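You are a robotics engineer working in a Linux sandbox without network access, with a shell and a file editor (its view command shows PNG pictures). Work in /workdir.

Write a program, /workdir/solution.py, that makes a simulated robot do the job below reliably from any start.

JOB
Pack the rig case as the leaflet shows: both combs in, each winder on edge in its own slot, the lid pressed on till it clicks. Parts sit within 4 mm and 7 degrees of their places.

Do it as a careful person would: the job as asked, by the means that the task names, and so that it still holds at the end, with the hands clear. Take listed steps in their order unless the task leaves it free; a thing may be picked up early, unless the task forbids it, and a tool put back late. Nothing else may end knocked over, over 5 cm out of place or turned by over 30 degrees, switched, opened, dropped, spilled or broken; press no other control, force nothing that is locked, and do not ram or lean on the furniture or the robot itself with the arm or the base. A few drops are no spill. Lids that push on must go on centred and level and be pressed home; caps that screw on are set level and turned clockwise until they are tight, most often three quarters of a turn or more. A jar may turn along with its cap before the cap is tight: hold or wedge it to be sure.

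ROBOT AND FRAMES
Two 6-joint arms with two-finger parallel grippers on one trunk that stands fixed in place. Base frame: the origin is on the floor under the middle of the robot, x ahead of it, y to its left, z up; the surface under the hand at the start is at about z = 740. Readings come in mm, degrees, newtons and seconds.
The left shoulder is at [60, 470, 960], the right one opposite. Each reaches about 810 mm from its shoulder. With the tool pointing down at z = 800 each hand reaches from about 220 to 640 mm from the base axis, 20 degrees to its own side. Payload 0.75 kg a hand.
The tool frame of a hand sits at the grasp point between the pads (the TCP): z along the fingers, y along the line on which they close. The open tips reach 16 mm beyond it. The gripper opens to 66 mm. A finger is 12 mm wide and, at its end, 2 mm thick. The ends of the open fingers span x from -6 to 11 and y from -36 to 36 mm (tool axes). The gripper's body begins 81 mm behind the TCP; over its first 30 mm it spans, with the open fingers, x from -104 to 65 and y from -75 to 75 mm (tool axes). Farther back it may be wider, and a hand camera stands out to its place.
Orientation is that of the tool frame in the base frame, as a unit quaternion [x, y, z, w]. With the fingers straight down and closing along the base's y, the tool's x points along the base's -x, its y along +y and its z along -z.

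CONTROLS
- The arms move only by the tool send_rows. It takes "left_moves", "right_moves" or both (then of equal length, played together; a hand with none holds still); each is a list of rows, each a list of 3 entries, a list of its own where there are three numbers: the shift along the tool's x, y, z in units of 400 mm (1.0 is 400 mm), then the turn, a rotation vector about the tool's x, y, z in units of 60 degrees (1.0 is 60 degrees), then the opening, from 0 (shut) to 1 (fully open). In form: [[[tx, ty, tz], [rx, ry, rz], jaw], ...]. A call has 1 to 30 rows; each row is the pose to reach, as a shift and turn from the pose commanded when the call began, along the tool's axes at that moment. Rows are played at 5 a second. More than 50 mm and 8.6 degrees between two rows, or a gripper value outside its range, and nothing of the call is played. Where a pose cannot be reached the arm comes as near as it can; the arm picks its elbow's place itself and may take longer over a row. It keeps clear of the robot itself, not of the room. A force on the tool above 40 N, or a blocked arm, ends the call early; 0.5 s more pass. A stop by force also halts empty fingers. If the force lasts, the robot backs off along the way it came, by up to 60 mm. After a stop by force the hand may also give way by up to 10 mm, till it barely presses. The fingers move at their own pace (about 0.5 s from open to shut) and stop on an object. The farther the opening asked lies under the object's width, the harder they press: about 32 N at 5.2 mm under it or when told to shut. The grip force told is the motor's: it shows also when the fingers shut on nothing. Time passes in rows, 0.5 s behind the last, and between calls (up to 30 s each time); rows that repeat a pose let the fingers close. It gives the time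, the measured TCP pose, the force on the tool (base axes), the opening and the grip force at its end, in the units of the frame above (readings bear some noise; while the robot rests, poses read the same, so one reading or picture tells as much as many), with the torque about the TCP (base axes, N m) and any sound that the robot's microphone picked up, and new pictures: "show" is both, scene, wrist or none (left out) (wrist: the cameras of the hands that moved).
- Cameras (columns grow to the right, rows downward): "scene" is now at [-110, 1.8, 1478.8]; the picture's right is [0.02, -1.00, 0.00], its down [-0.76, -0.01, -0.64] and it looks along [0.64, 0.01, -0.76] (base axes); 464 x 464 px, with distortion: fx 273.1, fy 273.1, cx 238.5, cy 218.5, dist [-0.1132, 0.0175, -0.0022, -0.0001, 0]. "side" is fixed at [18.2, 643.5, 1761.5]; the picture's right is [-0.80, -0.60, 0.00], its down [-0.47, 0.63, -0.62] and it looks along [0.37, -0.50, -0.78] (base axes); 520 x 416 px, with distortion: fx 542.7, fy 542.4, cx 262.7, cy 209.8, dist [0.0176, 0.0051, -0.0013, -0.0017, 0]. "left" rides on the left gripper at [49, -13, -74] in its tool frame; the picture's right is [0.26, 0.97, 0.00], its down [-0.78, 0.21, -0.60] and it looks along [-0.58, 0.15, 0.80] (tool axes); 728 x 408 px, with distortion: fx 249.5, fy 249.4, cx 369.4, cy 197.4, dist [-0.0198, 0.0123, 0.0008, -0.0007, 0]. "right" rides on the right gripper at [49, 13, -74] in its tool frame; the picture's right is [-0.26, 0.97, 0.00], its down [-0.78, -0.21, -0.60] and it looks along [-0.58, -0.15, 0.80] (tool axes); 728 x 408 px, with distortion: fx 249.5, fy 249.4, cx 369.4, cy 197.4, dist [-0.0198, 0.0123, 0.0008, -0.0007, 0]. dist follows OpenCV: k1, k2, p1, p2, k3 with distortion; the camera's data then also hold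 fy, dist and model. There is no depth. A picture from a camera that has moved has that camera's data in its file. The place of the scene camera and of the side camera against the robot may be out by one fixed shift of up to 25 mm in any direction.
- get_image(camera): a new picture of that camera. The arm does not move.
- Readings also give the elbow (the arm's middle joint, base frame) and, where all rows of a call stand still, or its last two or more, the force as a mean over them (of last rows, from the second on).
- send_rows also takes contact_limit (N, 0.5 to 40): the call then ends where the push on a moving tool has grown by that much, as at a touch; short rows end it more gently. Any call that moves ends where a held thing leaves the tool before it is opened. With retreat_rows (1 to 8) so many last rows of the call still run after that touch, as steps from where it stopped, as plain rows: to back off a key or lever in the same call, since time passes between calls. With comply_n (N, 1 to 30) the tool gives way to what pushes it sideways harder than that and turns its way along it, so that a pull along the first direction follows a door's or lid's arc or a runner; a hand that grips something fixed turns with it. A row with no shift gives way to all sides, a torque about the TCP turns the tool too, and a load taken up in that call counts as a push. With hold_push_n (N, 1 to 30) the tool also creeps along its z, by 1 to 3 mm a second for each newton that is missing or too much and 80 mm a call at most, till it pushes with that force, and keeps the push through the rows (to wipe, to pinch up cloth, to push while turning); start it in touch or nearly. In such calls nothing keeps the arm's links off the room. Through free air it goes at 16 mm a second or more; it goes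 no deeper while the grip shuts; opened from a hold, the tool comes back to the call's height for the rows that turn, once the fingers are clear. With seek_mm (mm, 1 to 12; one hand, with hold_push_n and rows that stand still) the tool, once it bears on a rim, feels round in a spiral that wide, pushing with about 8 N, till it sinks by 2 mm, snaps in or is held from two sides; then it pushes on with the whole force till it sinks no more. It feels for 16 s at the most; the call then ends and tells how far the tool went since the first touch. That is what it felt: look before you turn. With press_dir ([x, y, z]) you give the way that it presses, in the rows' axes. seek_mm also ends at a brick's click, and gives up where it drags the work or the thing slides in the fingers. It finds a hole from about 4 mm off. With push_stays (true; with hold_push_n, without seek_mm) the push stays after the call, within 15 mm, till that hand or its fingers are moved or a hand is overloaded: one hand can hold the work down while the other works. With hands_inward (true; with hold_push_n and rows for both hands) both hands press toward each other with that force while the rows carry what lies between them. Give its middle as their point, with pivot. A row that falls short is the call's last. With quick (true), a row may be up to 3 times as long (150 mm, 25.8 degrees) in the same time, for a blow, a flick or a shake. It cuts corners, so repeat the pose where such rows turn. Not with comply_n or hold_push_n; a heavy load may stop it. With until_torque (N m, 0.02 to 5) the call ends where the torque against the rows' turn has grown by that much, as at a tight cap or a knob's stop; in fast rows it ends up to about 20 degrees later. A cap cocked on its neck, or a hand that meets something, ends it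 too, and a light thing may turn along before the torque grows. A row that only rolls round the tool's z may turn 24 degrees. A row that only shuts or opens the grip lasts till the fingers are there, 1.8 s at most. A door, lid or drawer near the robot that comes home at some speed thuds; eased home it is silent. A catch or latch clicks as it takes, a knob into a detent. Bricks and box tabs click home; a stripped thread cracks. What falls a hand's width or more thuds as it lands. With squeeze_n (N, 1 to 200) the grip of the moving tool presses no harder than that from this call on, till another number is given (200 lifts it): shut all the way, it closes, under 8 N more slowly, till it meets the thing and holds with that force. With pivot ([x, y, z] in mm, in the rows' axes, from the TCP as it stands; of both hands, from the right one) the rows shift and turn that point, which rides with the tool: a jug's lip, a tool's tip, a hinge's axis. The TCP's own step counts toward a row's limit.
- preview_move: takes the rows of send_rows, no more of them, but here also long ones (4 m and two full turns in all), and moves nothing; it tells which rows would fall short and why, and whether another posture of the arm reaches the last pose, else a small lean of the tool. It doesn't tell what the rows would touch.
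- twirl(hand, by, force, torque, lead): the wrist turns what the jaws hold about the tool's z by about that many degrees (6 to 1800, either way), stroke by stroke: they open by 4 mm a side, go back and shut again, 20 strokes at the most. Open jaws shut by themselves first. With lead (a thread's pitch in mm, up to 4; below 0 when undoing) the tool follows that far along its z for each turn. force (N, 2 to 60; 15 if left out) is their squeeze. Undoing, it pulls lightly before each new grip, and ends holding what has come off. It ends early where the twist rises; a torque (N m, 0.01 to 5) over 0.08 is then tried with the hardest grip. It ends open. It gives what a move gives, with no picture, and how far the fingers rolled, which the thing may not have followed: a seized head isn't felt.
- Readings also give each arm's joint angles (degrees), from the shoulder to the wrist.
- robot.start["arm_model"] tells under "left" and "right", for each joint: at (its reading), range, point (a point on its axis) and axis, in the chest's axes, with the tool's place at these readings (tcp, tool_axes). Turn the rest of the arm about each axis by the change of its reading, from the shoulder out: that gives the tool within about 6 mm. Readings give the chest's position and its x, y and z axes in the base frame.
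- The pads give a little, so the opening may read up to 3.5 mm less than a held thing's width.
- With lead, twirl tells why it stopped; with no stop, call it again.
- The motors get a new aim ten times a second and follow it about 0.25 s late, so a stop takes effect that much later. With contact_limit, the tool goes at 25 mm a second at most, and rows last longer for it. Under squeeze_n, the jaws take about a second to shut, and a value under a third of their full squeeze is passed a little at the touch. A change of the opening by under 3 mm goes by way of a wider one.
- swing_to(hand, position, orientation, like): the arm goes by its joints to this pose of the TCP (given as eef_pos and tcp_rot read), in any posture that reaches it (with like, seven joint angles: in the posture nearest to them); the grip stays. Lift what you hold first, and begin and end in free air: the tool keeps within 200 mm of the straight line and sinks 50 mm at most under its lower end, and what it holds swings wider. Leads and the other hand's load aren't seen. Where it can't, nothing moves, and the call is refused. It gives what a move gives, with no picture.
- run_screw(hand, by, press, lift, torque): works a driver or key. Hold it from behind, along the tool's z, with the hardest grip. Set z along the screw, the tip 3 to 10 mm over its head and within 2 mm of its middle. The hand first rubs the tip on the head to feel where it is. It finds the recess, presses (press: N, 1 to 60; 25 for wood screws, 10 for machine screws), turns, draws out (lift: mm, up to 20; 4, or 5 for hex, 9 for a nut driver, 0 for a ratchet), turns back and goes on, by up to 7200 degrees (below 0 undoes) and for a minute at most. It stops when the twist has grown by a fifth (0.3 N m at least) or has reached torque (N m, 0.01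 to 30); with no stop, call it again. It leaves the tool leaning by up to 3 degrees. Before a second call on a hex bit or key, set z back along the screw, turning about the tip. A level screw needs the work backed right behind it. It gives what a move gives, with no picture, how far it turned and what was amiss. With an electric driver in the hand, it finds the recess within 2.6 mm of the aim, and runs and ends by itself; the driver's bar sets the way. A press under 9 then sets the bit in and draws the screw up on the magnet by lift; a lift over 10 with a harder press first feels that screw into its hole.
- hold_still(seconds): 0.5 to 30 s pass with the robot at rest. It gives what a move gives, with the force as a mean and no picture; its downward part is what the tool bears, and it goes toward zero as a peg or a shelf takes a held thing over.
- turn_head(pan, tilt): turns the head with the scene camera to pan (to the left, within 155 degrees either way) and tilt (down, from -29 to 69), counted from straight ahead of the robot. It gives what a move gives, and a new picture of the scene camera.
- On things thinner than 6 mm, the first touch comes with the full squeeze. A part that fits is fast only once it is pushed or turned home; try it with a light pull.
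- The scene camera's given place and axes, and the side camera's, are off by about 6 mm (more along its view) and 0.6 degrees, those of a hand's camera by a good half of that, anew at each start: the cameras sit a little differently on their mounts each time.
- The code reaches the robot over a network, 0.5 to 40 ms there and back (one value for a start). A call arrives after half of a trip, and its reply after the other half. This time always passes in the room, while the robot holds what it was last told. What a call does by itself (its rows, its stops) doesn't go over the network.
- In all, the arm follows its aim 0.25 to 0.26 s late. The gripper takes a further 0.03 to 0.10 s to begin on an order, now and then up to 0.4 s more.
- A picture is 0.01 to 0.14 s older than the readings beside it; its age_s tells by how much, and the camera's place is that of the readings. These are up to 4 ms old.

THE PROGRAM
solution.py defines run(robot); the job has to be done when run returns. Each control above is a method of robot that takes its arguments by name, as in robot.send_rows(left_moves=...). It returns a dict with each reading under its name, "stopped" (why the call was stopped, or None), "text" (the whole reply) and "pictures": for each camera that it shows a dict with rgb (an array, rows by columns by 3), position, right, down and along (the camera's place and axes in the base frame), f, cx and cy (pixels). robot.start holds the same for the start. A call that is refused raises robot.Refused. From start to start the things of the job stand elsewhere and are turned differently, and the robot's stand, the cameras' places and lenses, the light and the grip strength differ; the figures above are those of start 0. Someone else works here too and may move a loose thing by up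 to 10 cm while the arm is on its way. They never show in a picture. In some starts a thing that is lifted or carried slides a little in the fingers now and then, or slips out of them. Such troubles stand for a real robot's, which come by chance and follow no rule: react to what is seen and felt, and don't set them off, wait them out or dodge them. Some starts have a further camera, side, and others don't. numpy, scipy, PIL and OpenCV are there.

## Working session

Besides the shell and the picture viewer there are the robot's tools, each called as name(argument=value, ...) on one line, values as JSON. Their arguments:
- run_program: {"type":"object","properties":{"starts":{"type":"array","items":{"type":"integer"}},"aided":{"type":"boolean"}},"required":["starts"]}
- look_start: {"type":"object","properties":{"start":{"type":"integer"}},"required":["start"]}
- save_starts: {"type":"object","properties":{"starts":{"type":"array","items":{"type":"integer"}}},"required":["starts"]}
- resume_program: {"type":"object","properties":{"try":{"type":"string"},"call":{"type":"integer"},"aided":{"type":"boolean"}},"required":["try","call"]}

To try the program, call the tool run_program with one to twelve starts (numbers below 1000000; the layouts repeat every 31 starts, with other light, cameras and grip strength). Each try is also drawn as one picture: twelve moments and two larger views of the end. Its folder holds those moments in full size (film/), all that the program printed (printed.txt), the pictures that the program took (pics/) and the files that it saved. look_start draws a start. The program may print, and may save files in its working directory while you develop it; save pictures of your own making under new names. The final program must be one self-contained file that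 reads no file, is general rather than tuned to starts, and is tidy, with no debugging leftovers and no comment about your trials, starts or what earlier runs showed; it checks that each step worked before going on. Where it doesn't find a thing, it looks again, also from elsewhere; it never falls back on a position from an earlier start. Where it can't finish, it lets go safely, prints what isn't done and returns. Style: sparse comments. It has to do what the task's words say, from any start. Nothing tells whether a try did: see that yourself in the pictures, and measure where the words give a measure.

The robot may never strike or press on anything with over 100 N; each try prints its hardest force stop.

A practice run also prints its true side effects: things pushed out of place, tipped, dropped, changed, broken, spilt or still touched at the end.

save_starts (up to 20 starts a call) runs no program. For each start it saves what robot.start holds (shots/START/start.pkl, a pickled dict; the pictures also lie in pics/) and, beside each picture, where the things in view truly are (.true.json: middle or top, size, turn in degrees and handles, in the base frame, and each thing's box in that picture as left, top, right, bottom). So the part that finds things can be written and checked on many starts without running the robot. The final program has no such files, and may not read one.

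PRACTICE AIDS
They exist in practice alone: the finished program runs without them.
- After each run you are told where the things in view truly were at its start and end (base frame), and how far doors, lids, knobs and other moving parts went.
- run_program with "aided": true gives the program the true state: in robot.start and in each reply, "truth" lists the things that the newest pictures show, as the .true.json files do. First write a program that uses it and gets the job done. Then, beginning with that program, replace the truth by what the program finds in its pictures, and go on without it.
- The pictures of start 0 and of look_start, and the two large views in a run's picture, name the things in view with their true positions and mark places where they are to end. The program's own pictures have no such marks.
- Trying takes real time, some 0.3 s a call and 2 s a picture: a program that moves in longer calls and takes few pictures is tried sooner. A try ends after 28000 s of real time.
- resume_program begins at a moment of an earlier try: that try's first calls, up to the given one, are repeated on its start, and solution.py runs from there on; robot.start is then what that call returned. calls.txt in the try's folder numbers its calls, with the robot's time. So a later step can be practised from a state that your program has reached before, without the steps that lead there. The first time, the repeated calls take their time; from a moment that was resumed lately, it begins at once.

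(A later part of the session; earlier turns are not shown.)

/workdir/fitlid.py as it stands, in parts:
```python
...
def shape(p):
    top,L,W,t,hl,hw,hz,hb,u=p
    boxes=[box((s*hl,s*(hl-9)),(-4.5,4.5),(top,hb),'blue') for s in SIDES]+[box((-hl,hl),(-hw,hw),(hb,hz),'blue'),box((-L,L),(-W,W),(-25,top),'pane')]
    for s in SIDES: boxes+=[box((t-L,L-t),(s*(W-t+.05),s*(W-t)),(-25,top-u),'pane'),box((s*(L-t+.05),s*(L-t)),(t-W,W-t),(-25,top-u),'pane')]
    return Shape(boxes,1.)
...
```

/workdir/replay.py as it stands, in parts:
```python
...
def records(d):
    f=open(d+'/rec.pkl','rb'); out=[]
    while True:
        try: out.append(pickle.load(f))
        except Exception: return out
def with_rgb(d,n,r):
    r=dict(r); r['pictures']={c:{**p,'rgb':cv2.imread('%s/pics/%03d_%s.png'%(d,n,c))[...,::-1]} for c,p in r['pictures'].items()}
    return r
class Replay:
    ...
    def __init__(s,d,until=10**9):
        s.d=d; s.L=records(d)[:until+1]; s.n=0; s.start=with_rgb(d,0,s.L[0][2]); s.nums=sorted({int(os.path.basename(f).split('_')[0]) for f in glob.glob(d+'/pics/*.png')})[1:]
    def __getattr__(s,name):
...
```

run_program(starts=[1,9,12,20], aided=true)

```text
start 1: the program ran to its end; ended at 1061 s after 715 calls; force stops 0; side effects: none; picture: runs/011_start1/film.png
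truly, at the start (base frame, mm): slotted comb middle [328.0, 117.0, 760.0], turned -168.0 degrees; long red winder middle [474.0, 257.0, 767.0], turned -90.0 degrees; long yellow winder middle [520.0, 257.0, 767.0], turned -90.0 degrees; long blue winder middle [382.0, 257.0, 767.0], turned -90.0 degrees; long orange winder middle [566.0, 257.0, 767.0], turned -90.0 degrees; long green winder middle [428.0, 257.0, 767.0], turned -90.0 degrees; slotted comb middle [327.0, -114.0, 760.0], turned -178.0 degrees; short blue winder middle [627.0, 249.0, 767.0], turned -83.0 degrees; short green winder middle [617.0, 104.0, 767.0], turned 12.0 degrees; short orange winder middle [384.0, 123.0, 767.0], turned -84.0 degrees; short red winder middle [416.0, 135.0, 767.0], turned -90.0 degrees; short yellow winder middle [508.0, 135.0, 767.0], turned -90.0 degrees; case lid middle [564.0, -345.0, 777.0], turned -79.0 degrees; rig case middle [507.0, -55.0, 764.0], turned -90.0 degrees; case kit board middle [482.0, -55.0, 750.0], turned -90.0 degrees; red boot sock middle [527.0, 494.0, 745.0], its own corners (two of the hem, then the upper outer ends) [[708.0, 450.0, 748.0], [534.0, 578.0, 743.0], [334.0, 478.0, 743.0], [370.0, 415.0, 752.0]], the middle of its top edge [555.0, 483.0, 746.0], 100% lying open
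truly, at the end (base frame, mm): slotted comb middle [507.0, -9.0, 764.0], turned 90.0 degrees; long red winder middle [454.0, -10.0, 774.0], turned -90.0 degrees; long yellow winder middle [480.0, -11.0, 774.0], turned -90.0 degrees; long blue winder middle [506.0, -10.0, 774.0], turned -90.0 degrees; long orange winder middle [533.0, -8.0, 774.0], turned -92.0 degrees; long green winder middle [558.0, -7.0, 774.0], turned -90.0 degrees; slotted comb middle [506.0, -123.0, 764.0], turned 90.0 degrees; short blue winder middle [454.0, -123.0, 774.0], turned -90.0 degrees; short green winder middle [480.0, -123.0, 774.0], turned -91.0 degrees; short orange winder middle [506.0, -124.0, 774.0], turned -90.0 degrees; short red winder middle [532.0, -123.0, 774.0], turned -90.0 degrees; short yellow winder middle [558.0, -123.0, 774.0], turned -90.0 degrees; case lid middle [564.0, -345.0, 777.0], turned -79.0 degrees; red boot sock middle [527.0, 494.0, 745.0], its own corners (two of the hem, then the upper outer ends) [[708.0, 450.0, 748.0], [534.0, 578.0, 743.0], [334.0, 478.0, 743.0], [370.0, 415.0, 752.0]], the middle of its top edge [555.0, 483.0, 746.0], 100% lying open; red boot sock middle [527.0, 431.0, 743.0], its own corners (two of the hem, then the upper outer ends) [[708.0, 387.0, 746.0], [533.0, 515.0, 741.0], [333.0, 416.0, 742.0], [370.0, 350.0, 746.0]], the middle of its top edge [555.0, 419.0, 742.0], 100% lying open
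long green winder: does not sit right
long green winder: does not sit right
Stopped: gave up on the long green winder. Not in place: long green winder, lid. The lid is not pressed home.

start 9: the program ran to its end; ended at 1370 s after 866 calls; force stops 0; side effects: none; picture: runs/011_start9/film.png
truly, at the start (base frame, mm): slotted comb middle [629.0, -66.0, 760.0], turned -9.0 degrees; long red winder middle [474.0, 257.0, 767.0], turned -90.0 degrees; long yellow winder middle [404.0, 0.0, 767.0], turned -85.0 degrees; long blue winder middle [382.0, 257.0, 767.0], turned -90.0 degrees; long orange winder middle [564.0, 311.0, 767.0], turned -7.0 degrees; long green winder middle [428.0, 257.0, 767.0], turned -90.0 degrees; slotted comb middle [300.0, -165.0, 748.0], turned -179.0 degrees; short blue winder middle [298.0, 95.0, 745.0], turned -95.0 degrees; short green winder middle [618.0, 235.0, 767.0], turned 140.0 degrees; short orange winder middle [462.0, 135.0, 767.0], turned -90.0 degrees; short red winder middle [295.0, 252.0, 745.0], turned 72.0 degrees; short yellow winder middle [508.0, 135.0, 767.0], turned -90.0 degrees; case lid middle [495.0, -361.0, 777.0], turned 163.0 degrees; case kit board middle [482.0, -55.0, 750.0], turned -90.0 degrees; rig case middle [507.0, -55.0, 764.0], turned -90.0 degrees; red boot sock middle [527.0, 431.0, 743.0], its own corners (two of the hem, then the upper outer ends) [[708.0, 387.0, 746.0], [533.0, 515.0, 741.0], [333.0, 416.0, 742.0], [370.0, 350.0, 746.0]], the middle of its top edge [555.0, 419.0, 742.0], 100% lying open
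truly, at the end (base frame, mm): slotted comb middle [506.0, -9.0, 764.0], turned -90.0 degrees; long red winder middle [454.0, -6.0, 774.0], turned -90.0 degrees; long yellow winder middle [480.0, -9.0, 774.0], turned -90.0 degrees; long blue winder middle [506.0, -9.0, 774.0], turned -90.0 degrees; long orange winder middle [532.0, -8.0, 774.0], turned -92.0 degrees; long green winder middle [558.0, -7.0, 774.0], turned -91.0 degrees; slotted comb middle [507.0, -123.0, 764.0], turned -90.0 degrees; short blue winder middle [456.0, -121.0, 774.0], turned -90.0 degrees; short green winder middle [481.0, -123.0, 774.0], turned -90.0 degrees; short orange winder middle [507.0, -122.0, 774.0], turned -89.0 degrees; short red winder middle [534.0, -122.0, 774.0], turned -90.0 degrees; short yellow winder middle [560.0, -122.0, 774.0], turned -90.0 degrees; case lid middle [495.0, -361.0, 777.0], turned 163.0 degrees; red boot sock middle [527.0, 494.0, 745.0], its own corners (two of the hem, then the upper outer ends) [[708.0, 450.0, 748.0], [534.0, 578.0, 743.0], [334.0, 478.0, 743.0], [370.0, 415.0, 752.0]], the middle of its top edge [555.0, 483.0, 746.0], 100% lying open; red boot sock middle [527.0, 431.0, 743.0], its own corners (two of the hem, then the upper outer ends) [[708.0, 387.0, 746.0], [533.0, 515.0, 741.0], [333.0, 416.0, 742.0], [370.0, 350.0, 746.0]], the middle of its top edge [555.0, 419.0, 742.0], 100% lying open
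short blue winder: does not go in
long green winder: does not sit right
Stopped: gave up on the long green winder. Not in place: long green winder, lid. The lid is not pressed home.

start 12: the program ran to its end; ended at 744 s after 321 calls; force stops 0; side effects: none; picture: runs/011_start12/film.png
truly, at the start (base frame, mm): slotted comb middle [247.0, -225.0, 755.0], turned 179.0 degrees; long red winder middle [424.0, 207.0, 767.0], turned -90.0 degrees; long yellow winder middle [470.0, 207.0, 767.0], turned -90.0 degrees; long blue winder middle [297.0, 220.0, 767.0], turned 75.0 degrees; long orange winder middle [516.0, 207.0, 767.0], turned -90.0 degrees; long green winder middle [260.0, -21.0, 755.0], turned -89.0 degrees; slotted comb middle [314.0, -171.0, 760.0], turned 0.0 degrees; short blue winder middle [578.0, 243.0, 767.0], turned 34.0 degrees; short green winder middle [576.0, 17.0, 767.0], turned 66.0 degrees; short orange winder middle [412.0, 85.0, 767.0], turned -90.0 degrees; short red winder middle [366.0, 85.0, 767.0], turned -90.0 degrees; short yellow winder middle [458.0, 85.0, 767.0], turned -90.0 degrees; case lid middle [410.0, -438.0, 777.0], turned 21.0 degrees; case kit board middle [432.0, -105.0, 750.0], turned -90.0 degrees; rig case middle [457.0, -105.0, 764.0], turned -90.0 degrees
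truly, at the end (base frame, mm): slotted comb middle [247.0, -225.0, 755.0], turned 179.0 degrees; long red winder middle [424.0, 207.0, 767.0], turned -90.0 degrees; long yellow winder middle [470.0, 207.0, 767.0], turned -90.0 degrees; long blue winder middle [297.0, 220.0, 767.0], turned 75.0 degrees; long orange winder middle [516.0, 207.0, 767.0], turned -90.0 degrees; long green winder middle [260.0, -21.0, 755.0], turned -89.0 degrees; slotted comb middle [458.0, -60.0, 764.0], turned 90.0 degrees; short blue winder middle [578.0, 243.0, 767.0], turned 34.0 degrees; short green winder middle [576.0, 17.0, 767.0], turned 66.0 degrees; short orange winder middle [412.0, 85.0, 767.0], turned -90.0 degrees; short red winder middle [366.0, 85.0, 767.0], turned -90.0 degrees; short yellow winder middle [458.0, 85.0, 767.0], turned -90.0 degrees; case lid middle [410.0, -438.0, 777.0], turned 21.0 degrees; red boot sock middle [477.0, 444.0, 745.0], its own corners (two of the hem, then the upper outer ends) [[657.0, 401.0, 748.0], [483.0, 528.0, 743.0], [284.0, 428.0, 743.0], [320.0, 365.0, 752.0]], the middle of its top edge [505.0, 433.0, 746.0], 100% lying open; red boot sock middle [477.0, 381.0, 743.0], its own corners (two of the hem, then the upper outer ends) [[658.0, 338.0, 746.0], [483.0, 465.0, 741.0], [282.0, 366.0, 742.0], [320.0, 300.0, 746.0]], the middle of its top edge [505.0, 370.0, 742.0], 100% lying open
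comb: not found
comb: not found
comb: not found
comb: not found
comb: not found
comb: not found
comb: not found
comb: not found
Stopped: gave up on the comb. Not in place: comb, long red winder, long orange winder, long yellow winder, long green winder, long blue winder, short red winder, short orange winder, short yellow winder, short green winder, short blue winder, lid. The lid is not pressed home.

start 20: the program ran to its end; ended at 860 s after 427 calls; force stops 0; side effects: none; picture: runs/011_start20/film.png
truly, at the start (base frame, mm): slotted comb middle [364.0, 51.0, 760.0], turned 0.0 degrees; long red winder middle [651.0, 253.0, 766.0], turned 151.0 degrees; long yellow winder middle [520.0, 257.0, 767.0], turned -90.0 degrees; long blue winder middle [382.0, 257.0, 767.0], turned -90.0 degrees; long orange winder middle [566.0, 257.0, 767.0], turned -90.0 degrees; long green winder middle [428.0, 257.0, 767.0], turned -90.0 degrees; slotted comb middle [364.0, -121.0, 760.0], turned 0.0 degrees; short blue winder middle [554.0, 135.0, 767.0], turned -90.0 degrees; short green winder middle [600.0, 135.0, 767.0], turned -90.0 degrees; short orange winder middle [462.0, 135.0, 767.0], turned -90.0 degrees; short red winder middle [313.0, 228.0, 755.0], turned 87.0 degrees; short yellow winder middle [348.0, 163.0, 767.0], turned -175.0 degrees; case lid middle [477.0, -339.0, 777.0], turned 3.0 degrees; case kit board middle [482.0, -55.0, 750.0], turned -90.0 degrees; rig case middle [507.0, -55.0, 764.0], turned -90.0 degrees
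truly, at the end (base frame, mm): slotted comb middle [377.0, 6.0, 767.0], turned 180.0 degrees; long red winder middle [651.0, 253.0, 766.0], turned 151.0 degrees; long yellow winder middle [520.0, 257.0, 767.0], turned -90.0 degrees; long blue winder middle [382.0, 257.0, 767.0], turned -90.0 degrees; long orange winder middle [566.0, 257.0, 767.0], turned -90.0 degrees; long green winder middle [428.0, 257.0, 767.0], turned -90.0 degrees; slotted comb middle [508.0, -123.0, 764.0], turned 90.0 degrees; short blue winder middle [554.0, 135.0, 767.0], turned -90.0 degrees; short green winder middle [600.0, 135.0, 767.0], turned -90.0 degrees; short orange winder middle [462.0, 135.0, 767.0], turned -90.0 degrees; short red winder middle [313.0, 228.0, 755.0], turned 87.0 degrees; short yellow winder middle [348.0, 163.0, 767.0], turned -175.0 degrees; case lid middle [477.0, -339.0, 777.0], turned 3.0 degrees; red boot sock middle [527.0, 494.0, 745.0], its own corners (two of the hem, then the upper outer ends) [[707.0, 451.0, 748.0], [533.0, 578.0, 743.0], [334.0, 478.0, 743.0], [370.0, 415.0, 752.0]], the middle of its top edge [555.0, 484.0, 746.0], 100% lying open; red boot sock middle [527.0, 431.0, 743.0], its own corners (two of the hem, then the upper outer ends) [[708.0, 388.0, 746.0], [533.0, 515.0, 741.0], [332.0, 416.0, 742.0], [370.0, 350.0, 746.0]], the middle of its top edge [555.0, 420.0, 742.0], 100% lying open
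comb: not found
comb: not found
comb: not seen in the hand
comb: not where it was
comb: not seen between the fingers
comb: not seen between the fingers
comb: not seen between the fingers
comb: not seen between the fingers
Stopped: gave up on the comb. Not in place: comb, long red winder, long orange winder, long yellow winder, long green winder, long blue winder, short red winder, short orange winder, short yellow winder, short green winder, short blue winder, lid. The lid is not pressed home.
```

```bash
cd /workdir; head -50 runs/011_start1/log.txt | cut -c1-170 | grep -v " p \|aligned"; grep -B3 "SAY" runs/011_start1/log.txt | cut -c1-170; tail -42 runs/011_start1/log.txt | cut -c1-170
```

```text
[5 10s] look left  mount 0.86 n 700 share 0.72 corr [11.9 -19.4 -5.9 2.9 -0.6 -3.6] w 65.9
[7 12s] look left  mount 0.91 n 439 share 0.56 corr [-0.6 -0.9 -0.5 0.1 0.2 -0. ] w 65.9
[9 15s] look left  mount 0.91 n 538 share 0.81 corr [2. 0. 0.5 -0. -0.1 -0.1] w 65.9
[11 18s] look left  mount 0.91 n 474 share 0.6 corr [0.3 -1. 0.5 -0. -0.1 0.1] w 65.9
[13 21s] look left  mount 0.91 n 650 share 0.63 corr [-0.9 -0.7 -0.6 0.2 -0.2 -0. ] w 65.9
[16 28s] look right  mount 0.92 n 583 share 0.84 corr [14.3 -15.8 -0.3 -1.7 0.8 -1.5] w 65.9
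[18 31s] look right  mount 0.97 n 508 share 0.68 corr [-0. -2. 0. -0.1 0.2 -0. ] w 65.9
[20 34s] look right  mount 1.00 n 434 share 0.87 corr [1.9 -0.8 0.4 -0.1 -0.1 -0.1] w 65.9
[22 37s] look right  mount 1.00 n 418 share 0.96 corr [0.4 -0.4 0.2 -0. -0. -0. ] w 65.9
[24 40s] look right  mount 1.00 n 529 share 0.78 corr [-0.9 0.5 0.8 -0.1 -0.1 0.1] w 65.9
[26 43s] look right   n 403 share 0.82 corr [0.3 -0.1 -0.1 0.1 -0. -0. ] w 65.9
[26 43s]  leaflet {'long': ['red', 'yellow', 'blue', 'orange', 'green'], 'short': ['blue', 'green', 'orange', 'red', 'yellow']}
[26 43s]  identify lid 0.63
[26 43s]  identify comb 0.69
[26 43s]  identify comb 0.75
[26 43s]  identify long red winder 0.84
[26 43s]  identify long orange winder 0.68
[26 43s]  identify long yellow winder 0.80
[26 43s]  identify long green winder 0.80
[26 43s]  identify long blue winder 0.82
[26 43s]  identify short red winder 0.70
[26 43s]  identify short orange winder 0.74
[26 43s]  identify short yellow winder 0.77
[29 60s] look left UNLOCATED  n 0 share 0.0 corr [0. 0. 0. 0. 0. 0.] w 65.9
[29 60s]  identify short green winder 0.72
[29 60s]  identify short blue winder 0.73
[29 60s] PLAN comb at [-179.2 172.2 8.9] right home cost 1.2 face 0 pad [13. 0. 1.5] pitch 24.0 skew [0. 0. 0.] goal [0. 45.6 12.5] lean 0.0
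[32 70s] look right   n 237 share 0.95 corr [0.5 0.5 -1. -0. 0.3 -0. ] w 65.9
[32 70s] follow comb True 246 0.9 moved [0.1 0.2 -0.5 -0. -1.2 0. ] est-true [-0.1 0.4 0.4] yaw 0.2 tilt 0.4/0
[36 74s] look right   n 137 share 0.97 corr [0.1 0.2 0.2 -0. -0. 0. ] w 46.0
[36 74s] follow comb True 301 0.89 moved [-0. -0. -0.2 0.1 -0. -0. ] est-true [-0.1 0.3 0.1] yaw 0.2 tilt 0.3/0
[37 75s]  grasp off [-0.4 -0. 0.3 1.4 -0.5 -0.5]
[40 78s] look right   n 203 share 0.99 corr [0.2 -0.1 -0.1 -0. 0.1 -0. ] w 29.2
[40 78s] follow comb True 238 0.66 moved [0.1 0. 0.3 -0.3 -0.1 0.1] est-true [-0.5 0.4 0.1] yaw 0.4 tilt 0.2/0
[43 89s] look right   n 435 share 0.87 corr [1. -0. -0.7 0. 0.3 -0.1] w 29.2
[43 89s] follow case True 189 0.87 moved [-0.2 -0.2 -0. -0. 0. 0. ] est-true [-0.2 -0.2 -12. ] yaw -90.0 tilt 0.0/0
[43 89s] follow comb True 289 0.95 moved [-0.3 -0. 0.4 -0.1 -0.2 -0.1] est-true [-0.2 0.2 -0.3] yaw 0.0 tilt 0.2/0
[46 92s] look right   n 382 share 0.92 corr [-0.1 -0.2 -0.2 -0. -0. 0. ] w 29.2
[46 92s] follow case True 157 0.88 moved [0.1 -0.1 0. -0. -0. 0. ] est-true [-0.1 -0.3 -12. ] yaw -89.9 tilt 0.0/0
[46 92s] follow comb True 296 0.96 moved [0. -0. -0. -0. 0. 0.] est-true [-0.1 0.4 0.1] yaw -0.0 tilt 0.4/1
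[556 822s] look right   n 457 share 0.96 corr [0. 0.2 -0. 0. 0. 0. ] w 65.5
[556 822s] follow long green winder True 115 0.97 moved [0.6 1. -1.9 0.1 0. -0. ] est-true [0.7 -0.1 4.7] yaw -0.2 tilt 0.8/0
[556 822s]  released off [0.8 0.9 4.3 -0.3 0.3 0.2]
[556 822s] SAY long green winder: does not sit right
--
[713 1056s] look right   n 434 share 0.94 corr [0. 0. -0. -0. -0. 0.] w 65.9
[713 1056s] follow long green winder True 112 0.97 moved [0.1 -0.2 -1.6 0.2 -0.5 0.4] est-true [1.6 -0.6 3.7] yaw -0.1 tilt 1.3/0
[713 1056s]  released off [0.6 2.4 3.9 -0.6 -0.9 0.4]
[713 1056s] SAY long green winder: does not sit right
[714 1058s] SAY Stopped: gave up on the long green winder. Not in place: long green winder, lid. The lid is not pressed home.
[681 1010s] look left   n 363 share 0.86 corr [0.1 0.1 -0. 0. 0. -0. ] w 65.9
[681 1010s] follow case True 110 0.85 moved [-0.1 -0.1 0. -0. 0. 0.1] est-true [0.4 -0.3 -11.7] yaw 89.9 tilt 0.1/0
[681 1010s] follow long orange winder True 111 0.77 moved [-0.9 0.8 0.1 -0.2 -0.3 -0.4] est-true [0.8 -0. 1.1] yaw -0.0 tilt 1.1/0
[685 1020s] look right   n 539 share 0.89 corr [0.1 0.1 0.2 -0. -0. -0. ] w 65.5
[685 1020s]  identify long green winder 0.83
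[685 1020s] PLAN long green winder at [52.4 44.3 22. ] right home cost 6.38 face 0 pad [-36. 0. 8.] pitch 32.0 skew [5. -0. 0.] goal [52. 45. 21.8] lean 0.37
[687 1024s] look right   n 426 share 0.96 corr [0.1 -0.1 0.3 0. -0. -0. ] w 65.5
[687 1024s] follow long green winder True 112 0.96 moved [-0.2 0. 0.4 -0.1 0.3 -0.1] est-true [1.2 -0.6 0.4] yaw -0.5 tilt 3.1/0
[691 1029s] look right   n 247 share 0.9 corr [-0.3 -0.1 -0.3 -0. -0.1 0. ] w 18.7
[691 1029s] follow long green winder True 154 0.87 moved [-0.5 -0.3 -0.5 0.3 1.4 -0.2] est-true [0.7 -1. -0.1] yaw -0.7 tilt 2.1/0
[693 1031s]  grasp off [-1.2 -0.2 -0. 0.2 1.5 -0. ]
[696 1034s] look right   n 392 share 0.95 corr [-0.1 0. -0. -0. 0. -0. ] w 9.0
[696 1034s] follow long green winder True 110 0.76 moved [-0.3 0. 1.9 0.5 -0.4 0.1] est-true [0.3 -0.2 1.7] yaw -0.5 tilt 2.4/1
[698 1036s] look right   n 383 share 0.99 corr [-0.1 -0.1 0.1 0. 0. 0. ] w 9.0
[698 1036s] follow case True 134 0.96 moved [0.2 0.1 0. -0. -0. 0. ] est-true [0.6 -0.2 -11.7] yaw 89.9 tilt 0.1/0
[698 1036s] follow comb True 94 0.82 moved [0.2 0.2 -0. 0. -0. 0. ] est-true [0.5 -0.3 0.3] yaw -0.5 tilt 0.4/0
[698 1036s] follow long green winder True 106 0.72 moved [0.1 0.1 0. -0.1 -0.2 -0.2] est-true [0.8 -0.8 1.5] yaw -0.6 tilt 0.6/2
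[699 1038s]  aligned off [1. 0.5 34.9 0. -0.3 0. ]
[700 1038s] look right   n 379 share 0.98 corr [0.2 -0. -0.1 -0. -0. -0. ] w 9.0
[700 1038s] follow case True 109 0.93 moved [-0.2 0.1 0. 0. 0. 0. ] est-true [0.4 -0.2 -11.7] yaw 90.0 tilt 0.1/0
[700 1038s] follow comb True 98 0.86 moved [0.1 -0.1 -0. 0. -0. -0. ] est-true [0.3 -0.4 0.3] yaw -0.5 tilt 0.4/0
[700 1038s] follow long green winder True 128 0.9 moved [-0. -0.6 -1.5 -1.1 -0.2 0. ] est-true [0.8 -0.7 0.1] yaw -0.4 tilt 1.5/2
[700 1038s]  p 0.0 f 2.4 w 0 off [1.4 0. 33.3 -1. -0.6 0. ]
[701 1040s]  p 0.0 f 1.8 w 0 off [1.1 -0.7 28.7 -1. -0.5 -0. ]
[702 1041s]  p 0.5 f 2.1 w 0 off [0.4 -0.2 25.7 -1. -0.5 -0.1]
[703 1042s]  p 3.1 f 1.6 w 0 off [-0.1 0.3 24.9 -0.9 -0.4 -0.2]
[704 1042s]  p 2.1 f 2.6 w 0 off [-0.4 0.4 20.9 -1. -0.2 -0.2]
[705 1043s]  p 2.8 f 3.4 w 0 off [-0.2 0.8 18.3 -0.9 -0.1 -0.2]
[706 1044s]  p 4.6 f 3.3 w 0 off [-0.1 1.1 17.1 -0.8 -0.3 -0.1]
[708 1050s] look right   n 227 share 0.84 corr [-0.1 -0. -0. -0. 0. 0. ] w 9.0
[708 1050s] follow case True 46 0.61 moved [-0.6 -0.1 -0. -0. -0. 0.1] est-true [0.8 -0.2 -11.7] yaw -89.9 tilt 0.1/0
[708 1050s] follow comb True 99 0.8 moved [0.3 -0.1 -0. 0. 0. 0. ] est-true [-0.1 -0.5 0.3] yaw -0.3 tilt 0.4/0
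[708 1050s] follow long green winder True 109 0.85 moved [0. 0. -0.6 -0.2 0. -0.1] est-true [0. -0.4 -0.9] yaw -0.6 tilt 1.5/2
[708 1050s]  p 0.0 f 0.2 w 1 off [0.2 0.4 7.2 -1.2 0.1 -0.3]
[709 1051s]  p 4.9 f 2.5 w 1 off [0.5 0.6 7.1 -1.2 0. -0.4]
[710 1052s]  p 7.5 f 4.3 w 1 off [0.6 2.3 5.5 -0.8 -0.4 -0.2]
[713 1056s] look right   n 434 share 0.94 corr [0. 0. -0. -0. -0. 0.] w 65.9
[713 1056s] follow long green winder True 112 0.97 moved [0.1 -0.2 -1.6 0.2 -0.5 0.4] est-true [1.6 -0.6 3.7] yaw -0.1 tilt 1.3/0
[713 1056s]  released off [0.6 2.4 3.9 -0.6 -0.9 0.4]
[713 1056s] SAY long green winder: does not sit right
[714 1058s] SAY Stopped: gave up on the long green winder. Not in place: long green winder, lid. The lid is not pressed home.
[715 1061s] cpu 69.51 {'locate': 5.8, 'track': 15.9, 'move': 1.5, 'look': 9.7, 'plan_move': 14.5, 'follow': 11.6}
```

```bash
cd /workdir && grep -n "^\[6[67]" runs/011_start1/log.txt | cut -c1-170; cat > pic.py <<'E'
# pic.py run calls : raw pictures
import sys
from replay import *
import numpy as np
d=glob.glob('runs/'+sys.argv[1])[0]; L=records(d); nums=sorted({int(os.path.basename(f).split('_')[0]) for f in glob.glob(d+'/pics/*.png')})
M=dict(zip([i for i,(n,k,r) in enumerate(L) if isinstance(r,dict) and r['pictures']],nums)); ims=[]
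for n in eval(sys.argv[2]):
    im=cv2.imread(glob.glob('%s/pics/%03d_*.png'%(d,M[n]))[0])
    im=np.ascontiguousarray(im[::-1,::-1]) if im.shape[1]==728 else cv2.resize(im[90:350],(728,408))
    im=(255*(im/255.)**.8).astype(np.uint8); cv2.putText(im,str(n),(5,20),0,.7,(0,255,0),2); ims.append(im)
while len(ims)>1 and len(ims)%2: ims.append(ims[0]*0)
cv2.imwrite('v/a.png',np.vstack([np.hstack(ims[i:i+2]) for i in range(0,len(ims),2)]))
E
python3 pic.py 011_start1 "(29,7,677,679)"
```

```text
764:[660 977s]  p 0.9 f 1.7 w 0 off [-0.8 -0.2 30.1 0.1 -0.3 -0. ]
765:[661 978s]  p 0.0 f 2.9 w 0 off [-1.5 -0.4 24.2 -0.1 0.1 -0. ]
766:[662 979s]  p 0.0 f 3.2 w 0 off [-0.5 0.2 19.7 -0.1 0. -0. ]
767:[663 980s]  p 1.3 f 3.3 w 0 off [-0.4 0.6 19.5 -0.1 0. -0. ]
768:[664 981s]  p 0.6 f 2.9 w 0 off [-0.1 0.8 17.5 -0.1 0.1 0. ]
769:[665 982s]  p 0.0 f 3.9 w 0 off [-0.2 -0.5 13.2 -0.2 0.1 0.2]
770:[666 983s]  p 0.8 f 4.4 w 0 off [0.8 -0.1 10.5 -0.1 0.1 0.2]
771:[667 984s]  p 3.4 f 4.3 w 0 off [0.5 0.7 8.2 0.2 -0.1 0.4]
772:[669 989s] look right   n 335 share 0.88 corr [0.1 0. -0. 0.1 0. 0. ] w 9.0
773:[669 989s] follow case True 61 0.86 moved [-0.2 -0.2 0. 0. -0. 0. ] est-true [0.5 -0.4 -11.8] yaw 89.9 tilt 0.1/0
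774:[669 989s] follow comb True 93 0.79 moved [0.2 0.1 -0. 0. -0. 0.1] est-true [0.8 -0.7 0.3] yaw -0.1 tilt 0.3/0
775:[669 989s] follow long green winder True 120 0.93 moved [-0. 0.1 -0. 0.6 0. 0. ] est-true [0.2 -0.9 -1. ] yaw 0.1 tilt 0.4/1
776:[669 989s]  p 0.0 f 1.7 w 1 off [0.4 -1.2 -0.7 0.5 0.1 0.1]
777:[672 993s] look right   n 493 share 0.88 corr [0.1 -0.2 0. 0. -0. -0. ] w 65.5
778:[672 993s] follow long green winder True 122 0.95 moved [-1.5 0.2 0.9 -0.1 -1.1 -0.6] est-true [0.6 -0.7 -0.2] yaw -0.5 tilt 0.9/0
779:[672 993s]  released off [-1.5 -1. 0.2 0.4 -1. -0.4]
780:[674 996s] look right   n 477 share 0.94 corr [0. -0.1 -0.2 -0. 0.1 -0. ] w 65.5
781:[674 996s] follow case True 248 0.86 moved [0. 0. 0. -0. -0. 0.] est-true [0.5 -0.4 -11.7] yaw 89.9 tilt 0.1/0
782:[674 996s] follow comb True 105 0.73 moved [-0.8 0.1 0. -0.1 -0.1 -0.4] est-true [1. -0.6 0.3] yaw -0.5 tilt 0.4/0
783:[674 996s] follow long red winder True 166 0.95 moved [-1.4 -0.1 0. 0.1 -0. -0.1] est-true [0.7 -0.3 1. ] yaw -0.2 tilt 1.2/0
784:[674 996s] follow long yellow winder True 120 0.98 moved [-1.5 0.4 0. 0. -0.4 -0.5] est-true [0.3 -0.9 0.7] yaw 0.5 tilt 1.6/0
785:[674 996s] follow long blue winder True 102 0.89 moved [-1.4 0.2 -0. -0.1 -0.4 -0.3] est-true [0.6 -0.9 0.2] yaw -0.5 tilt 0.4/0
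786:[674 996s] follow short red winder True 48 0.96 moved [0.2 1.2 0.4 -1.4 -0.1 -0.2] est-true [-0. 2.1 1.5] yaw -0.2 tilt 1.6/0
787:[674 996s] follow short orange winder True 61 0.94 moved [0.2 -0.1 0.3 0.1 0.1 0.1] est-true [0.7 0.2 1.4] yaw -0.1 tilt 0.1/0
788:[674 996s] follow short green winder True 54 0.9 moved [0.2 -0.2 0.3 -0.1 0. -0. ] est-true [0.7 -0. 0.3] yaw -0.4 tilt 0.5/0
789:[674 996s] follow short blue winder True 71 0.88 moved [0.2 -0.2 0.1 -0.1 0.2 0. ] est-true [-0.1 0.5 0.4] yaw 0.0 tilt 0.5/0
790:[676 999s] look right   n 504 share 0.9 corr [0.2 -0.3 0.1 0. -0. -0. ] w 65.5
791:[676 999s] follow case True 205 0.85 moved [-0. 0.1 -0. 0. 0. -0. ] est-true [0.5 -0.3 -11.8] yaw 89.9 tilt 0.1/0
792:[676 999s] follow comb True 121 0.81 moved [-0.1 0. -0.1 -0. -0.1 0. ] est-true [1. -0.7 0.4] yaw -0.1 tilt 0.5/0
793:[678 1002s] look right   n 383 share 0.88 corr [-0.2 -0.1 -0.1 -0. 0. 0.1] w 65.5
794:[678 1002s] follow case True 193 0.73 moved [0.1 0.1 0. 0. -0. -0. ] est-true [0.6 -0.2 -11.8] yaw 89.9 tilt 0.1/0
795:[678 1002s] follow short red winder True 96 0.91 moved [-0.2 -1.7 -0.5 1.3 -0. 0.1] est-true [-0.2 0.4 1. ] yaw -0.1 tilt 0.9/0
796:[678 1002s] follow short yellow winder True 61 0.77 moved [0.2 0. 0.3 -0. -0.6 -0.1] est-true [-0.6 -0.1 0.7] yaw -0.1 tilt 0.6/0Traceback (most recent call last):
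  File "/workdir/pic.py", line 8, in <module>
    im=cv2.imread(glob.glob('%s/pics/%03d_*.png'%(d,M[n]))[0])
                                                    ~^^^
KeyError: 677
```

View /workdir/v/a.png

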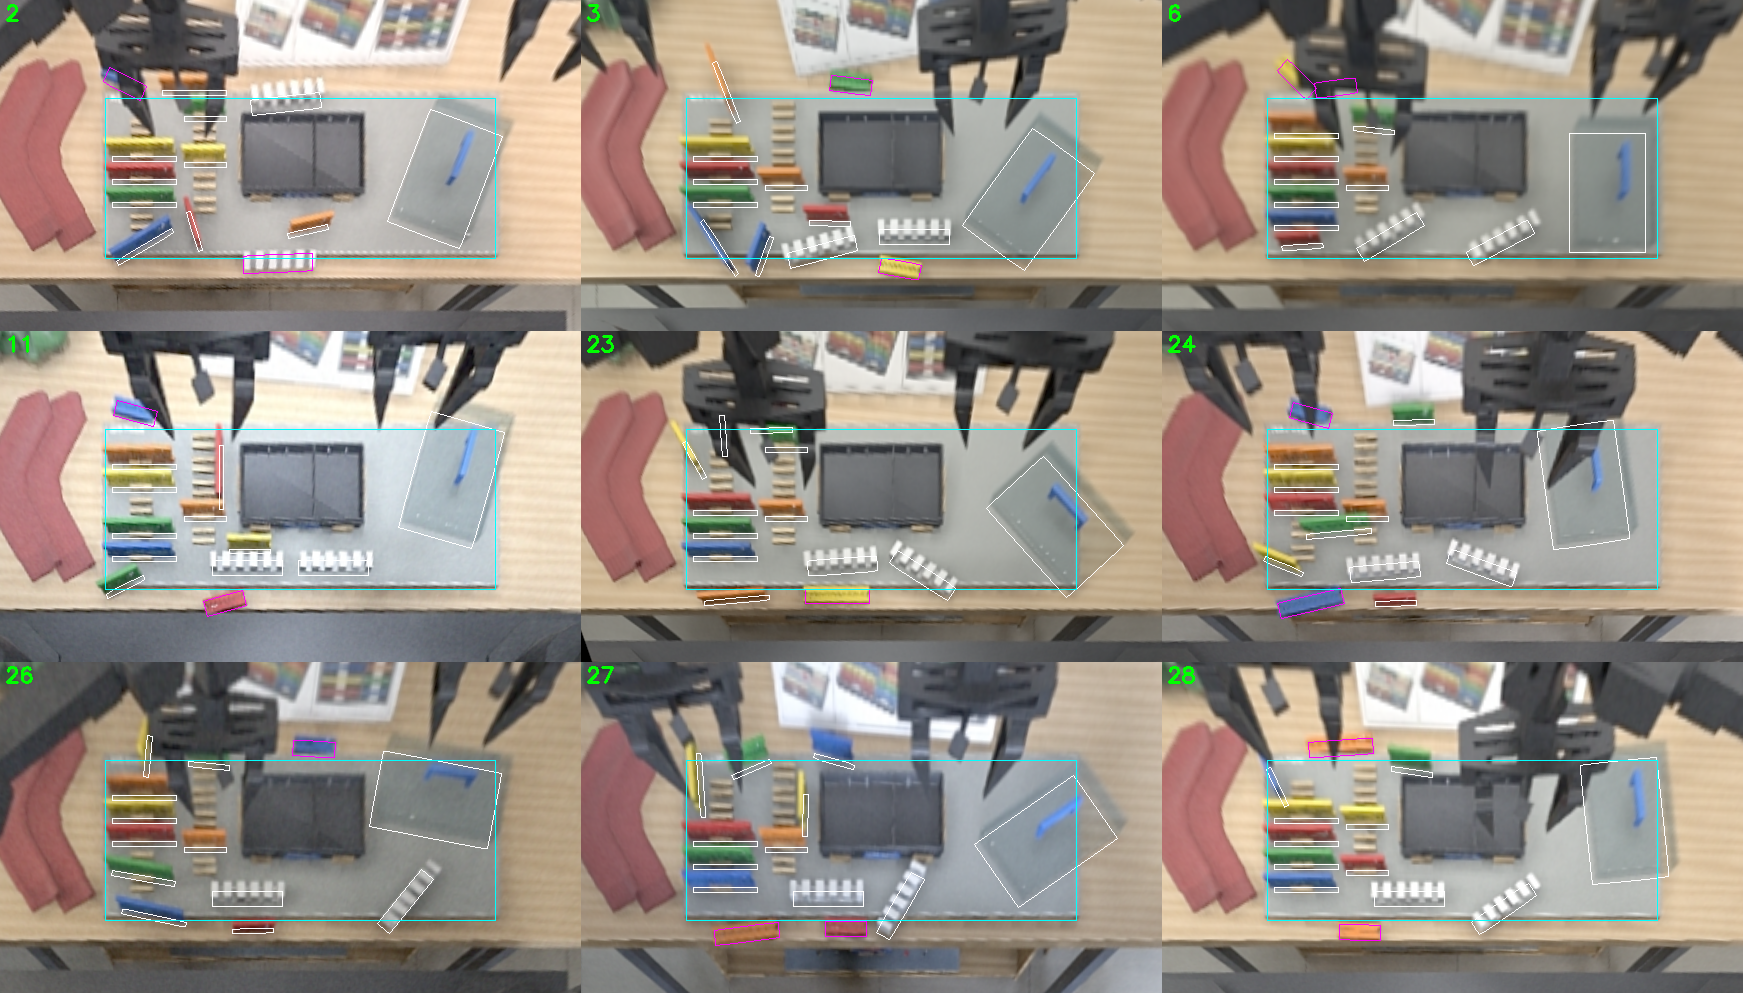

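```bash
cd /workdir && rm v/a.png; python3 pic.py 011_start1 "(29,7,674,676)"
```

```text
(no output)
```

View /workdir/v/a.png

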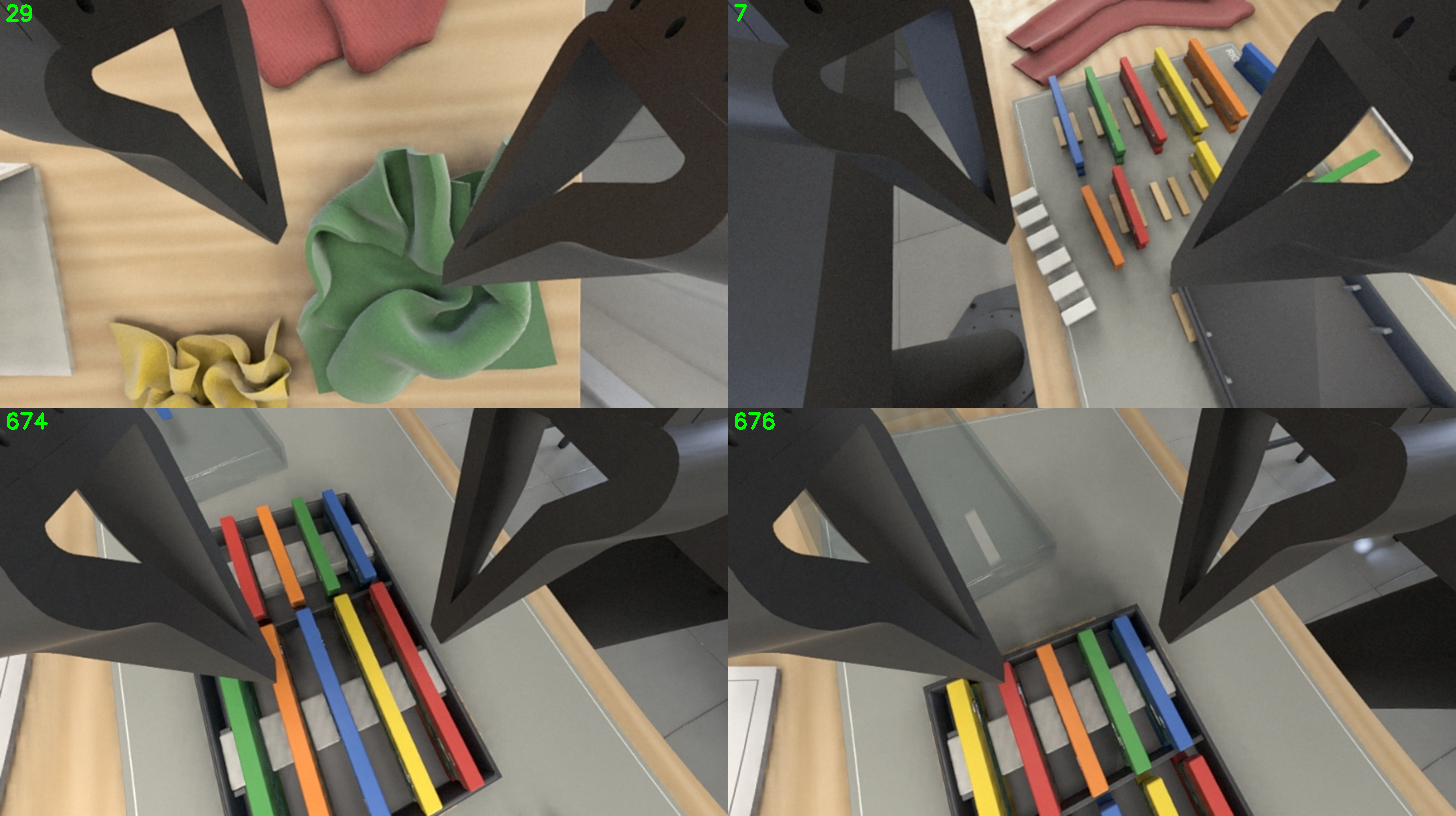

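```bash
cd /workdir && grep -v " p \|aligned\|winder" runs/011_start20/log.txt | cut -c1-165 | sed -n '12,32p'; echo ...; grep -B12 -A22 "not seen in the hand" runs/011_start20/log.txt | grep -v "  look\|aligned\|winder" | cut -c1-165; echo; grep -v " p \|aligned\|winder" runs/011_start12/log.txt | cut -c1-165 | sed -n '12,24p'
```

```text
[26 44s]  leaflet {'long': ['red', 'yellow', 'blue', 'orange', 'green'], 'short': ['blue', 'green', 'orange', 'red', 'yellow']}
[26 44s]  identify lid 0.57
[28 52s] look right   n 593 share 0.8 corr [0.1 -0. -0.6 -0.1 0.2 0. ] w 65.9
[31 61s] look left   n 687 share 0.73 corr [0.8 0.4 -1.1 0.1 0.1 0.2] w 65.9
[34 69s] look right   n 362 share 0.97 corr [-0.2 -0.2 0.3 0. 0. -0. ] w 65.9
[36 74s] look right   n 274 share 0.85 corr [-0. 0. 0. 0. -0. -0.] w 65.9
[39 82s] look left   n 453 share 0.8 corr [0.5 -0. 0.7 -0.1 0. -0. ] w 65.9
[42 89s] look right   n 296 share 0.98 corr [0.1 -0.2 0.2 -0. 0. 0. ] w 65.9
[44 94s] look right   n 396 share 0.91 corr [-0.1 -0.2 -0.2 0.1 0. -0. ] w 65.9
[46 100s] look right   n 593 share 0.84 corr [0.1 0.3 -0.6 -0.1 -0. -0. ] w 65.9
[48 105s] look right   n 494 share 0.77 corr [0.7 0.3 0.4 0.1 0. -0. ] w 65.9
[51 113s] look left   n 547 share 0.75 corr [-0.1 0.2 0.4 0. -0.2 -0. ] w 65.9
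[53 125s] look left   n 484 share 0.61 corr [-0.4 -0.2 -0.6 0.1 0.1 0. ] w 65.9
[55 132s] look left   n 600 share 0.67 corr [0.4 0.1 -0.7 0.1 -0.1 0.1] w 65.9
[58 141s] look right   n 187 share 1.0 corr [-0.4 -0.2 0.1 -0. 0. 0. ] w 65.9
[61 151s] look left   n 317 share 0.75 corr [0.6 -0. -0.6 0.1 0. 0. ] w 65.9
[63 158s] look left   n 607 share 0.67 corr [0.1 0.2 0.5 0. -0. 0. ] w 65.9
[66 166s] look right   n 390 share 0.99 corr [-0.1 -0.1 -0.3 -0. 0. 0. ] w 65.9
[68 172s] look right   n 383 share 0.76 corr [0.5 -0.3 0.3 0. -0. 0. ] w 65.9
[71 182s] look left   n 505 share 0.84 corr [0.3 -0.2 -0.1 0. -0.1 0. ] w 65.9
[73 188s] look left   n 412 share 0.75 corr [-0.2 0.6 0.6 -0. -0. -0. ] w 65.9
...
[213 504s] look right   n 383 share 0.88 corr [-0.1 -0.1 -0.1 0. 0.1 -0. ] w 65.9
[213 504s] follow comb True 113 0.56 moved [-0.1 -0. 0.1 -0.1 0.3 0. ] est-true [-0.3 0.2 -0.2] yaw -0.3 tilt 89.1/90
[213 504s]  released off [-0.3 0.2 -0.1 -0.2 0.9 -0.3]
[213 504s] PLAN comb at [-145.3 120.2 14.8] left pass cost 0.25 face 3 pad [39. 0. 7.8] pitch 8.0 skew [0. 0. 0.] goal [-125. 51.4 75. ] lean 45.0
[216 514s] look left   n 575 share 0.88 corr [-0.4 -0.1 -0.6 0.1 -0.1 0. ] w 65.9
[216 514s] follow comb True 110 0.61 moved [-0. 0.2 -0.2 0.8 0. 0. ] est-true [-0.5 0. -0.3] yaw -0.3 tilt 89.4/90
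[220 519s] look left   n 272 share 0.83 corr [0.2 -0.1 -0.1 0. -0. 0. ] w 32.9
[220 519s] follow comb True 101 0.46 moved [0. 0.7 -1.2 3.3 0.1 0.2] est-true [-0.2 0. -0.4] yaw -0.5 tilt 89.4/90
[221 520s]  grasp off [0.1 -0.4 -0.3 -0.1 -0.1 -0.3]
[224 524s] look left   n 363 share 0.84 corr [-0.2 -0.1 -0. -0. -0. -0. ] w 15.9
[224 524s] follow comb False 58 0.31 moved [-0.1 0.6 -1. 2.4 -0.1 -0. ] est-true [0.1 0.5 0.1] yaw 3.7 tilt 89.2/91
[224 524s] follow comb False 67 0.36 moved [-0.2 1.6 3.1 5.5 0.1 -0.1] est-true [0.1 0.5 0.1] yaw 3.7 tilt 89.2/91
[224 524s] SAY comb: not seen in the hand
[227 527s] look left   n 373 share 0.85 corr [0. 0.1 -0.1 -0. -0. 0. ] w 15.9
[229 530s] look left   n 244 share 0.74 corr [0. 0.2 -0.2 0. 0. 0. ] w 15.9
[229 530s]  p 0.0 f 2.8 w 0 off [-0.5 0.1 15. 0.2 0.2 -0.1]
[230 531s]  p 0.7 f 3.8 w 0 off [-0.3 0.1 12.2 0.2 0.2 -0.1]
[231 532s]  p 0.3 f 2.6 w 0 off [0.1 -0.2 8.4 0.2 0.2 -0.1]
[232 532s]  p 0.0 f 4.0 w 0 off [-0.2 1. 4.5 0.2 0.3 -0.1]
[233 534s]  p 0.0 f 4.0 w 0 off [-0.8 1.6 0.4 0.4 0.4 -0.1]
[236 538s] look left   n 572 share 0.87 corr [-0.1 -0.1 -0.1 0. -0. -0. ] w 65.9
[236 538s] follow comb True 119 0.64 moved [0. 0.1 -0.2 0.5 -0.2 0. ] est-true [-0.7 -0.2 -0.3] yaw -0.5 tilt 89.9/90
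[236 538s]  released off [-0.7 0.8 -0.1 0. 0.1 -0.5]
[236 538s] PLAN comb at [-143.1 -65.9 9. ] right home cost 1.2 face 0 pad [-13. 0. 1.5] pitch 16.0 skew [0. 0. 0.] goal [0. -68.8 12.5] lean 0.0
[240 551s] look right   n 519 share 0.86 corr [-0.1 -0. 0.1 -0.1 -0. 0. ] w 65.9
[240 551s] follow comb True 239 0.93 moved [-0.1 0. -0.7 0.2 0.1 -0. ] est-true [-0.2 0.1 0.3] yaw -0.0 tilt 0.5/0
[244 556s] look right   n 241 share 0.83 corr [0.1 -0. -0.3 -0. 0. -0. ] w 45.9
[244 556s] follow comb True 307 0.87 moved [-0.1 -0.1 0.3 -0.2 0.3 0. ] est-true [-0.3 0. 0.6] yaw 0.0 tilt 0.3/0
[245 557s]  grasp off [0.4 0.6 -0.1 0.2 -0.2 0.6]
[248 560s] look right   n 304 share 0.84 corr [-0. 0.1 0.1 0. 0. 0. ] w 28.9
[248 560s] follow comb True 271 0.86 moved [-0.3 0.4 -0.1 -0.1 -0.3 0.4] est-true [-0.4 -0.4 -0.2] yaw -0.1 tilt 0.3/0
[250 565s] look right   n 348 share 0.82 corr [0. 0.3 -0. -0. 0. -0. ] w 28.9
[250 565s] follow case True 245 0.75 moved [0. -0.1 0. 0. -0. -0. ] est-true [0. -0.1 -12. ] yaw 90.0 tilt 0.0/0
[250 565s] follow comb True 190 0.61 moved [0.4 -0.1 0.6 0.1 -0.3 -0. ] est-true [-0.7 -0. 0.4] yaw -0.1 tilt 0.2/1

[26 44s]  leaflet {'long': ['red', 'yellow', 'blue', 'orange', 'green'], 'short': ['blue', 'green', 'orange', 'red', 'yellow']}
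[26 44s]  identify lid 0.17
[28 50s] look right   n 259 share 0.88 corr [0.8 -0.1 -0.2 -0.1 0. 0. ] w 65.9
[28 50s]  identify lid 0.17
[31 60s] look left   n 466 share 0.83 corr [0.3 -0.2 0.4 0.1 0.1 -0.1] w 65.9
[31 60s]  identify lid 0.17
[33 64s] look left   n 406 share 0.69 corr [0.3 0. -0.4 -0. -0.1 0.1] w 65.9
[33 64s]  identify lid 0.62
[35 70s] look left   n 499 share 0.83 corr [-0.4 0.1 -0.2 -0. 0.1 0. ] w 65.9
[35 70s]  identify comb 0.76
[38 86s] look right   n 386 share 0.77 corr [0.4 0.1 0.2 0. -0. -0. ] w 65.9
[40 90s] look right   n 535 share 0.76 corr [0. -0.1 0.1 0.1 -0. 0. ] w 65.9
[42 94s] look right   n 395 share 0.86 corr [0.3 -0. 0.4 -0. -0. -0. ] w 65.9
```

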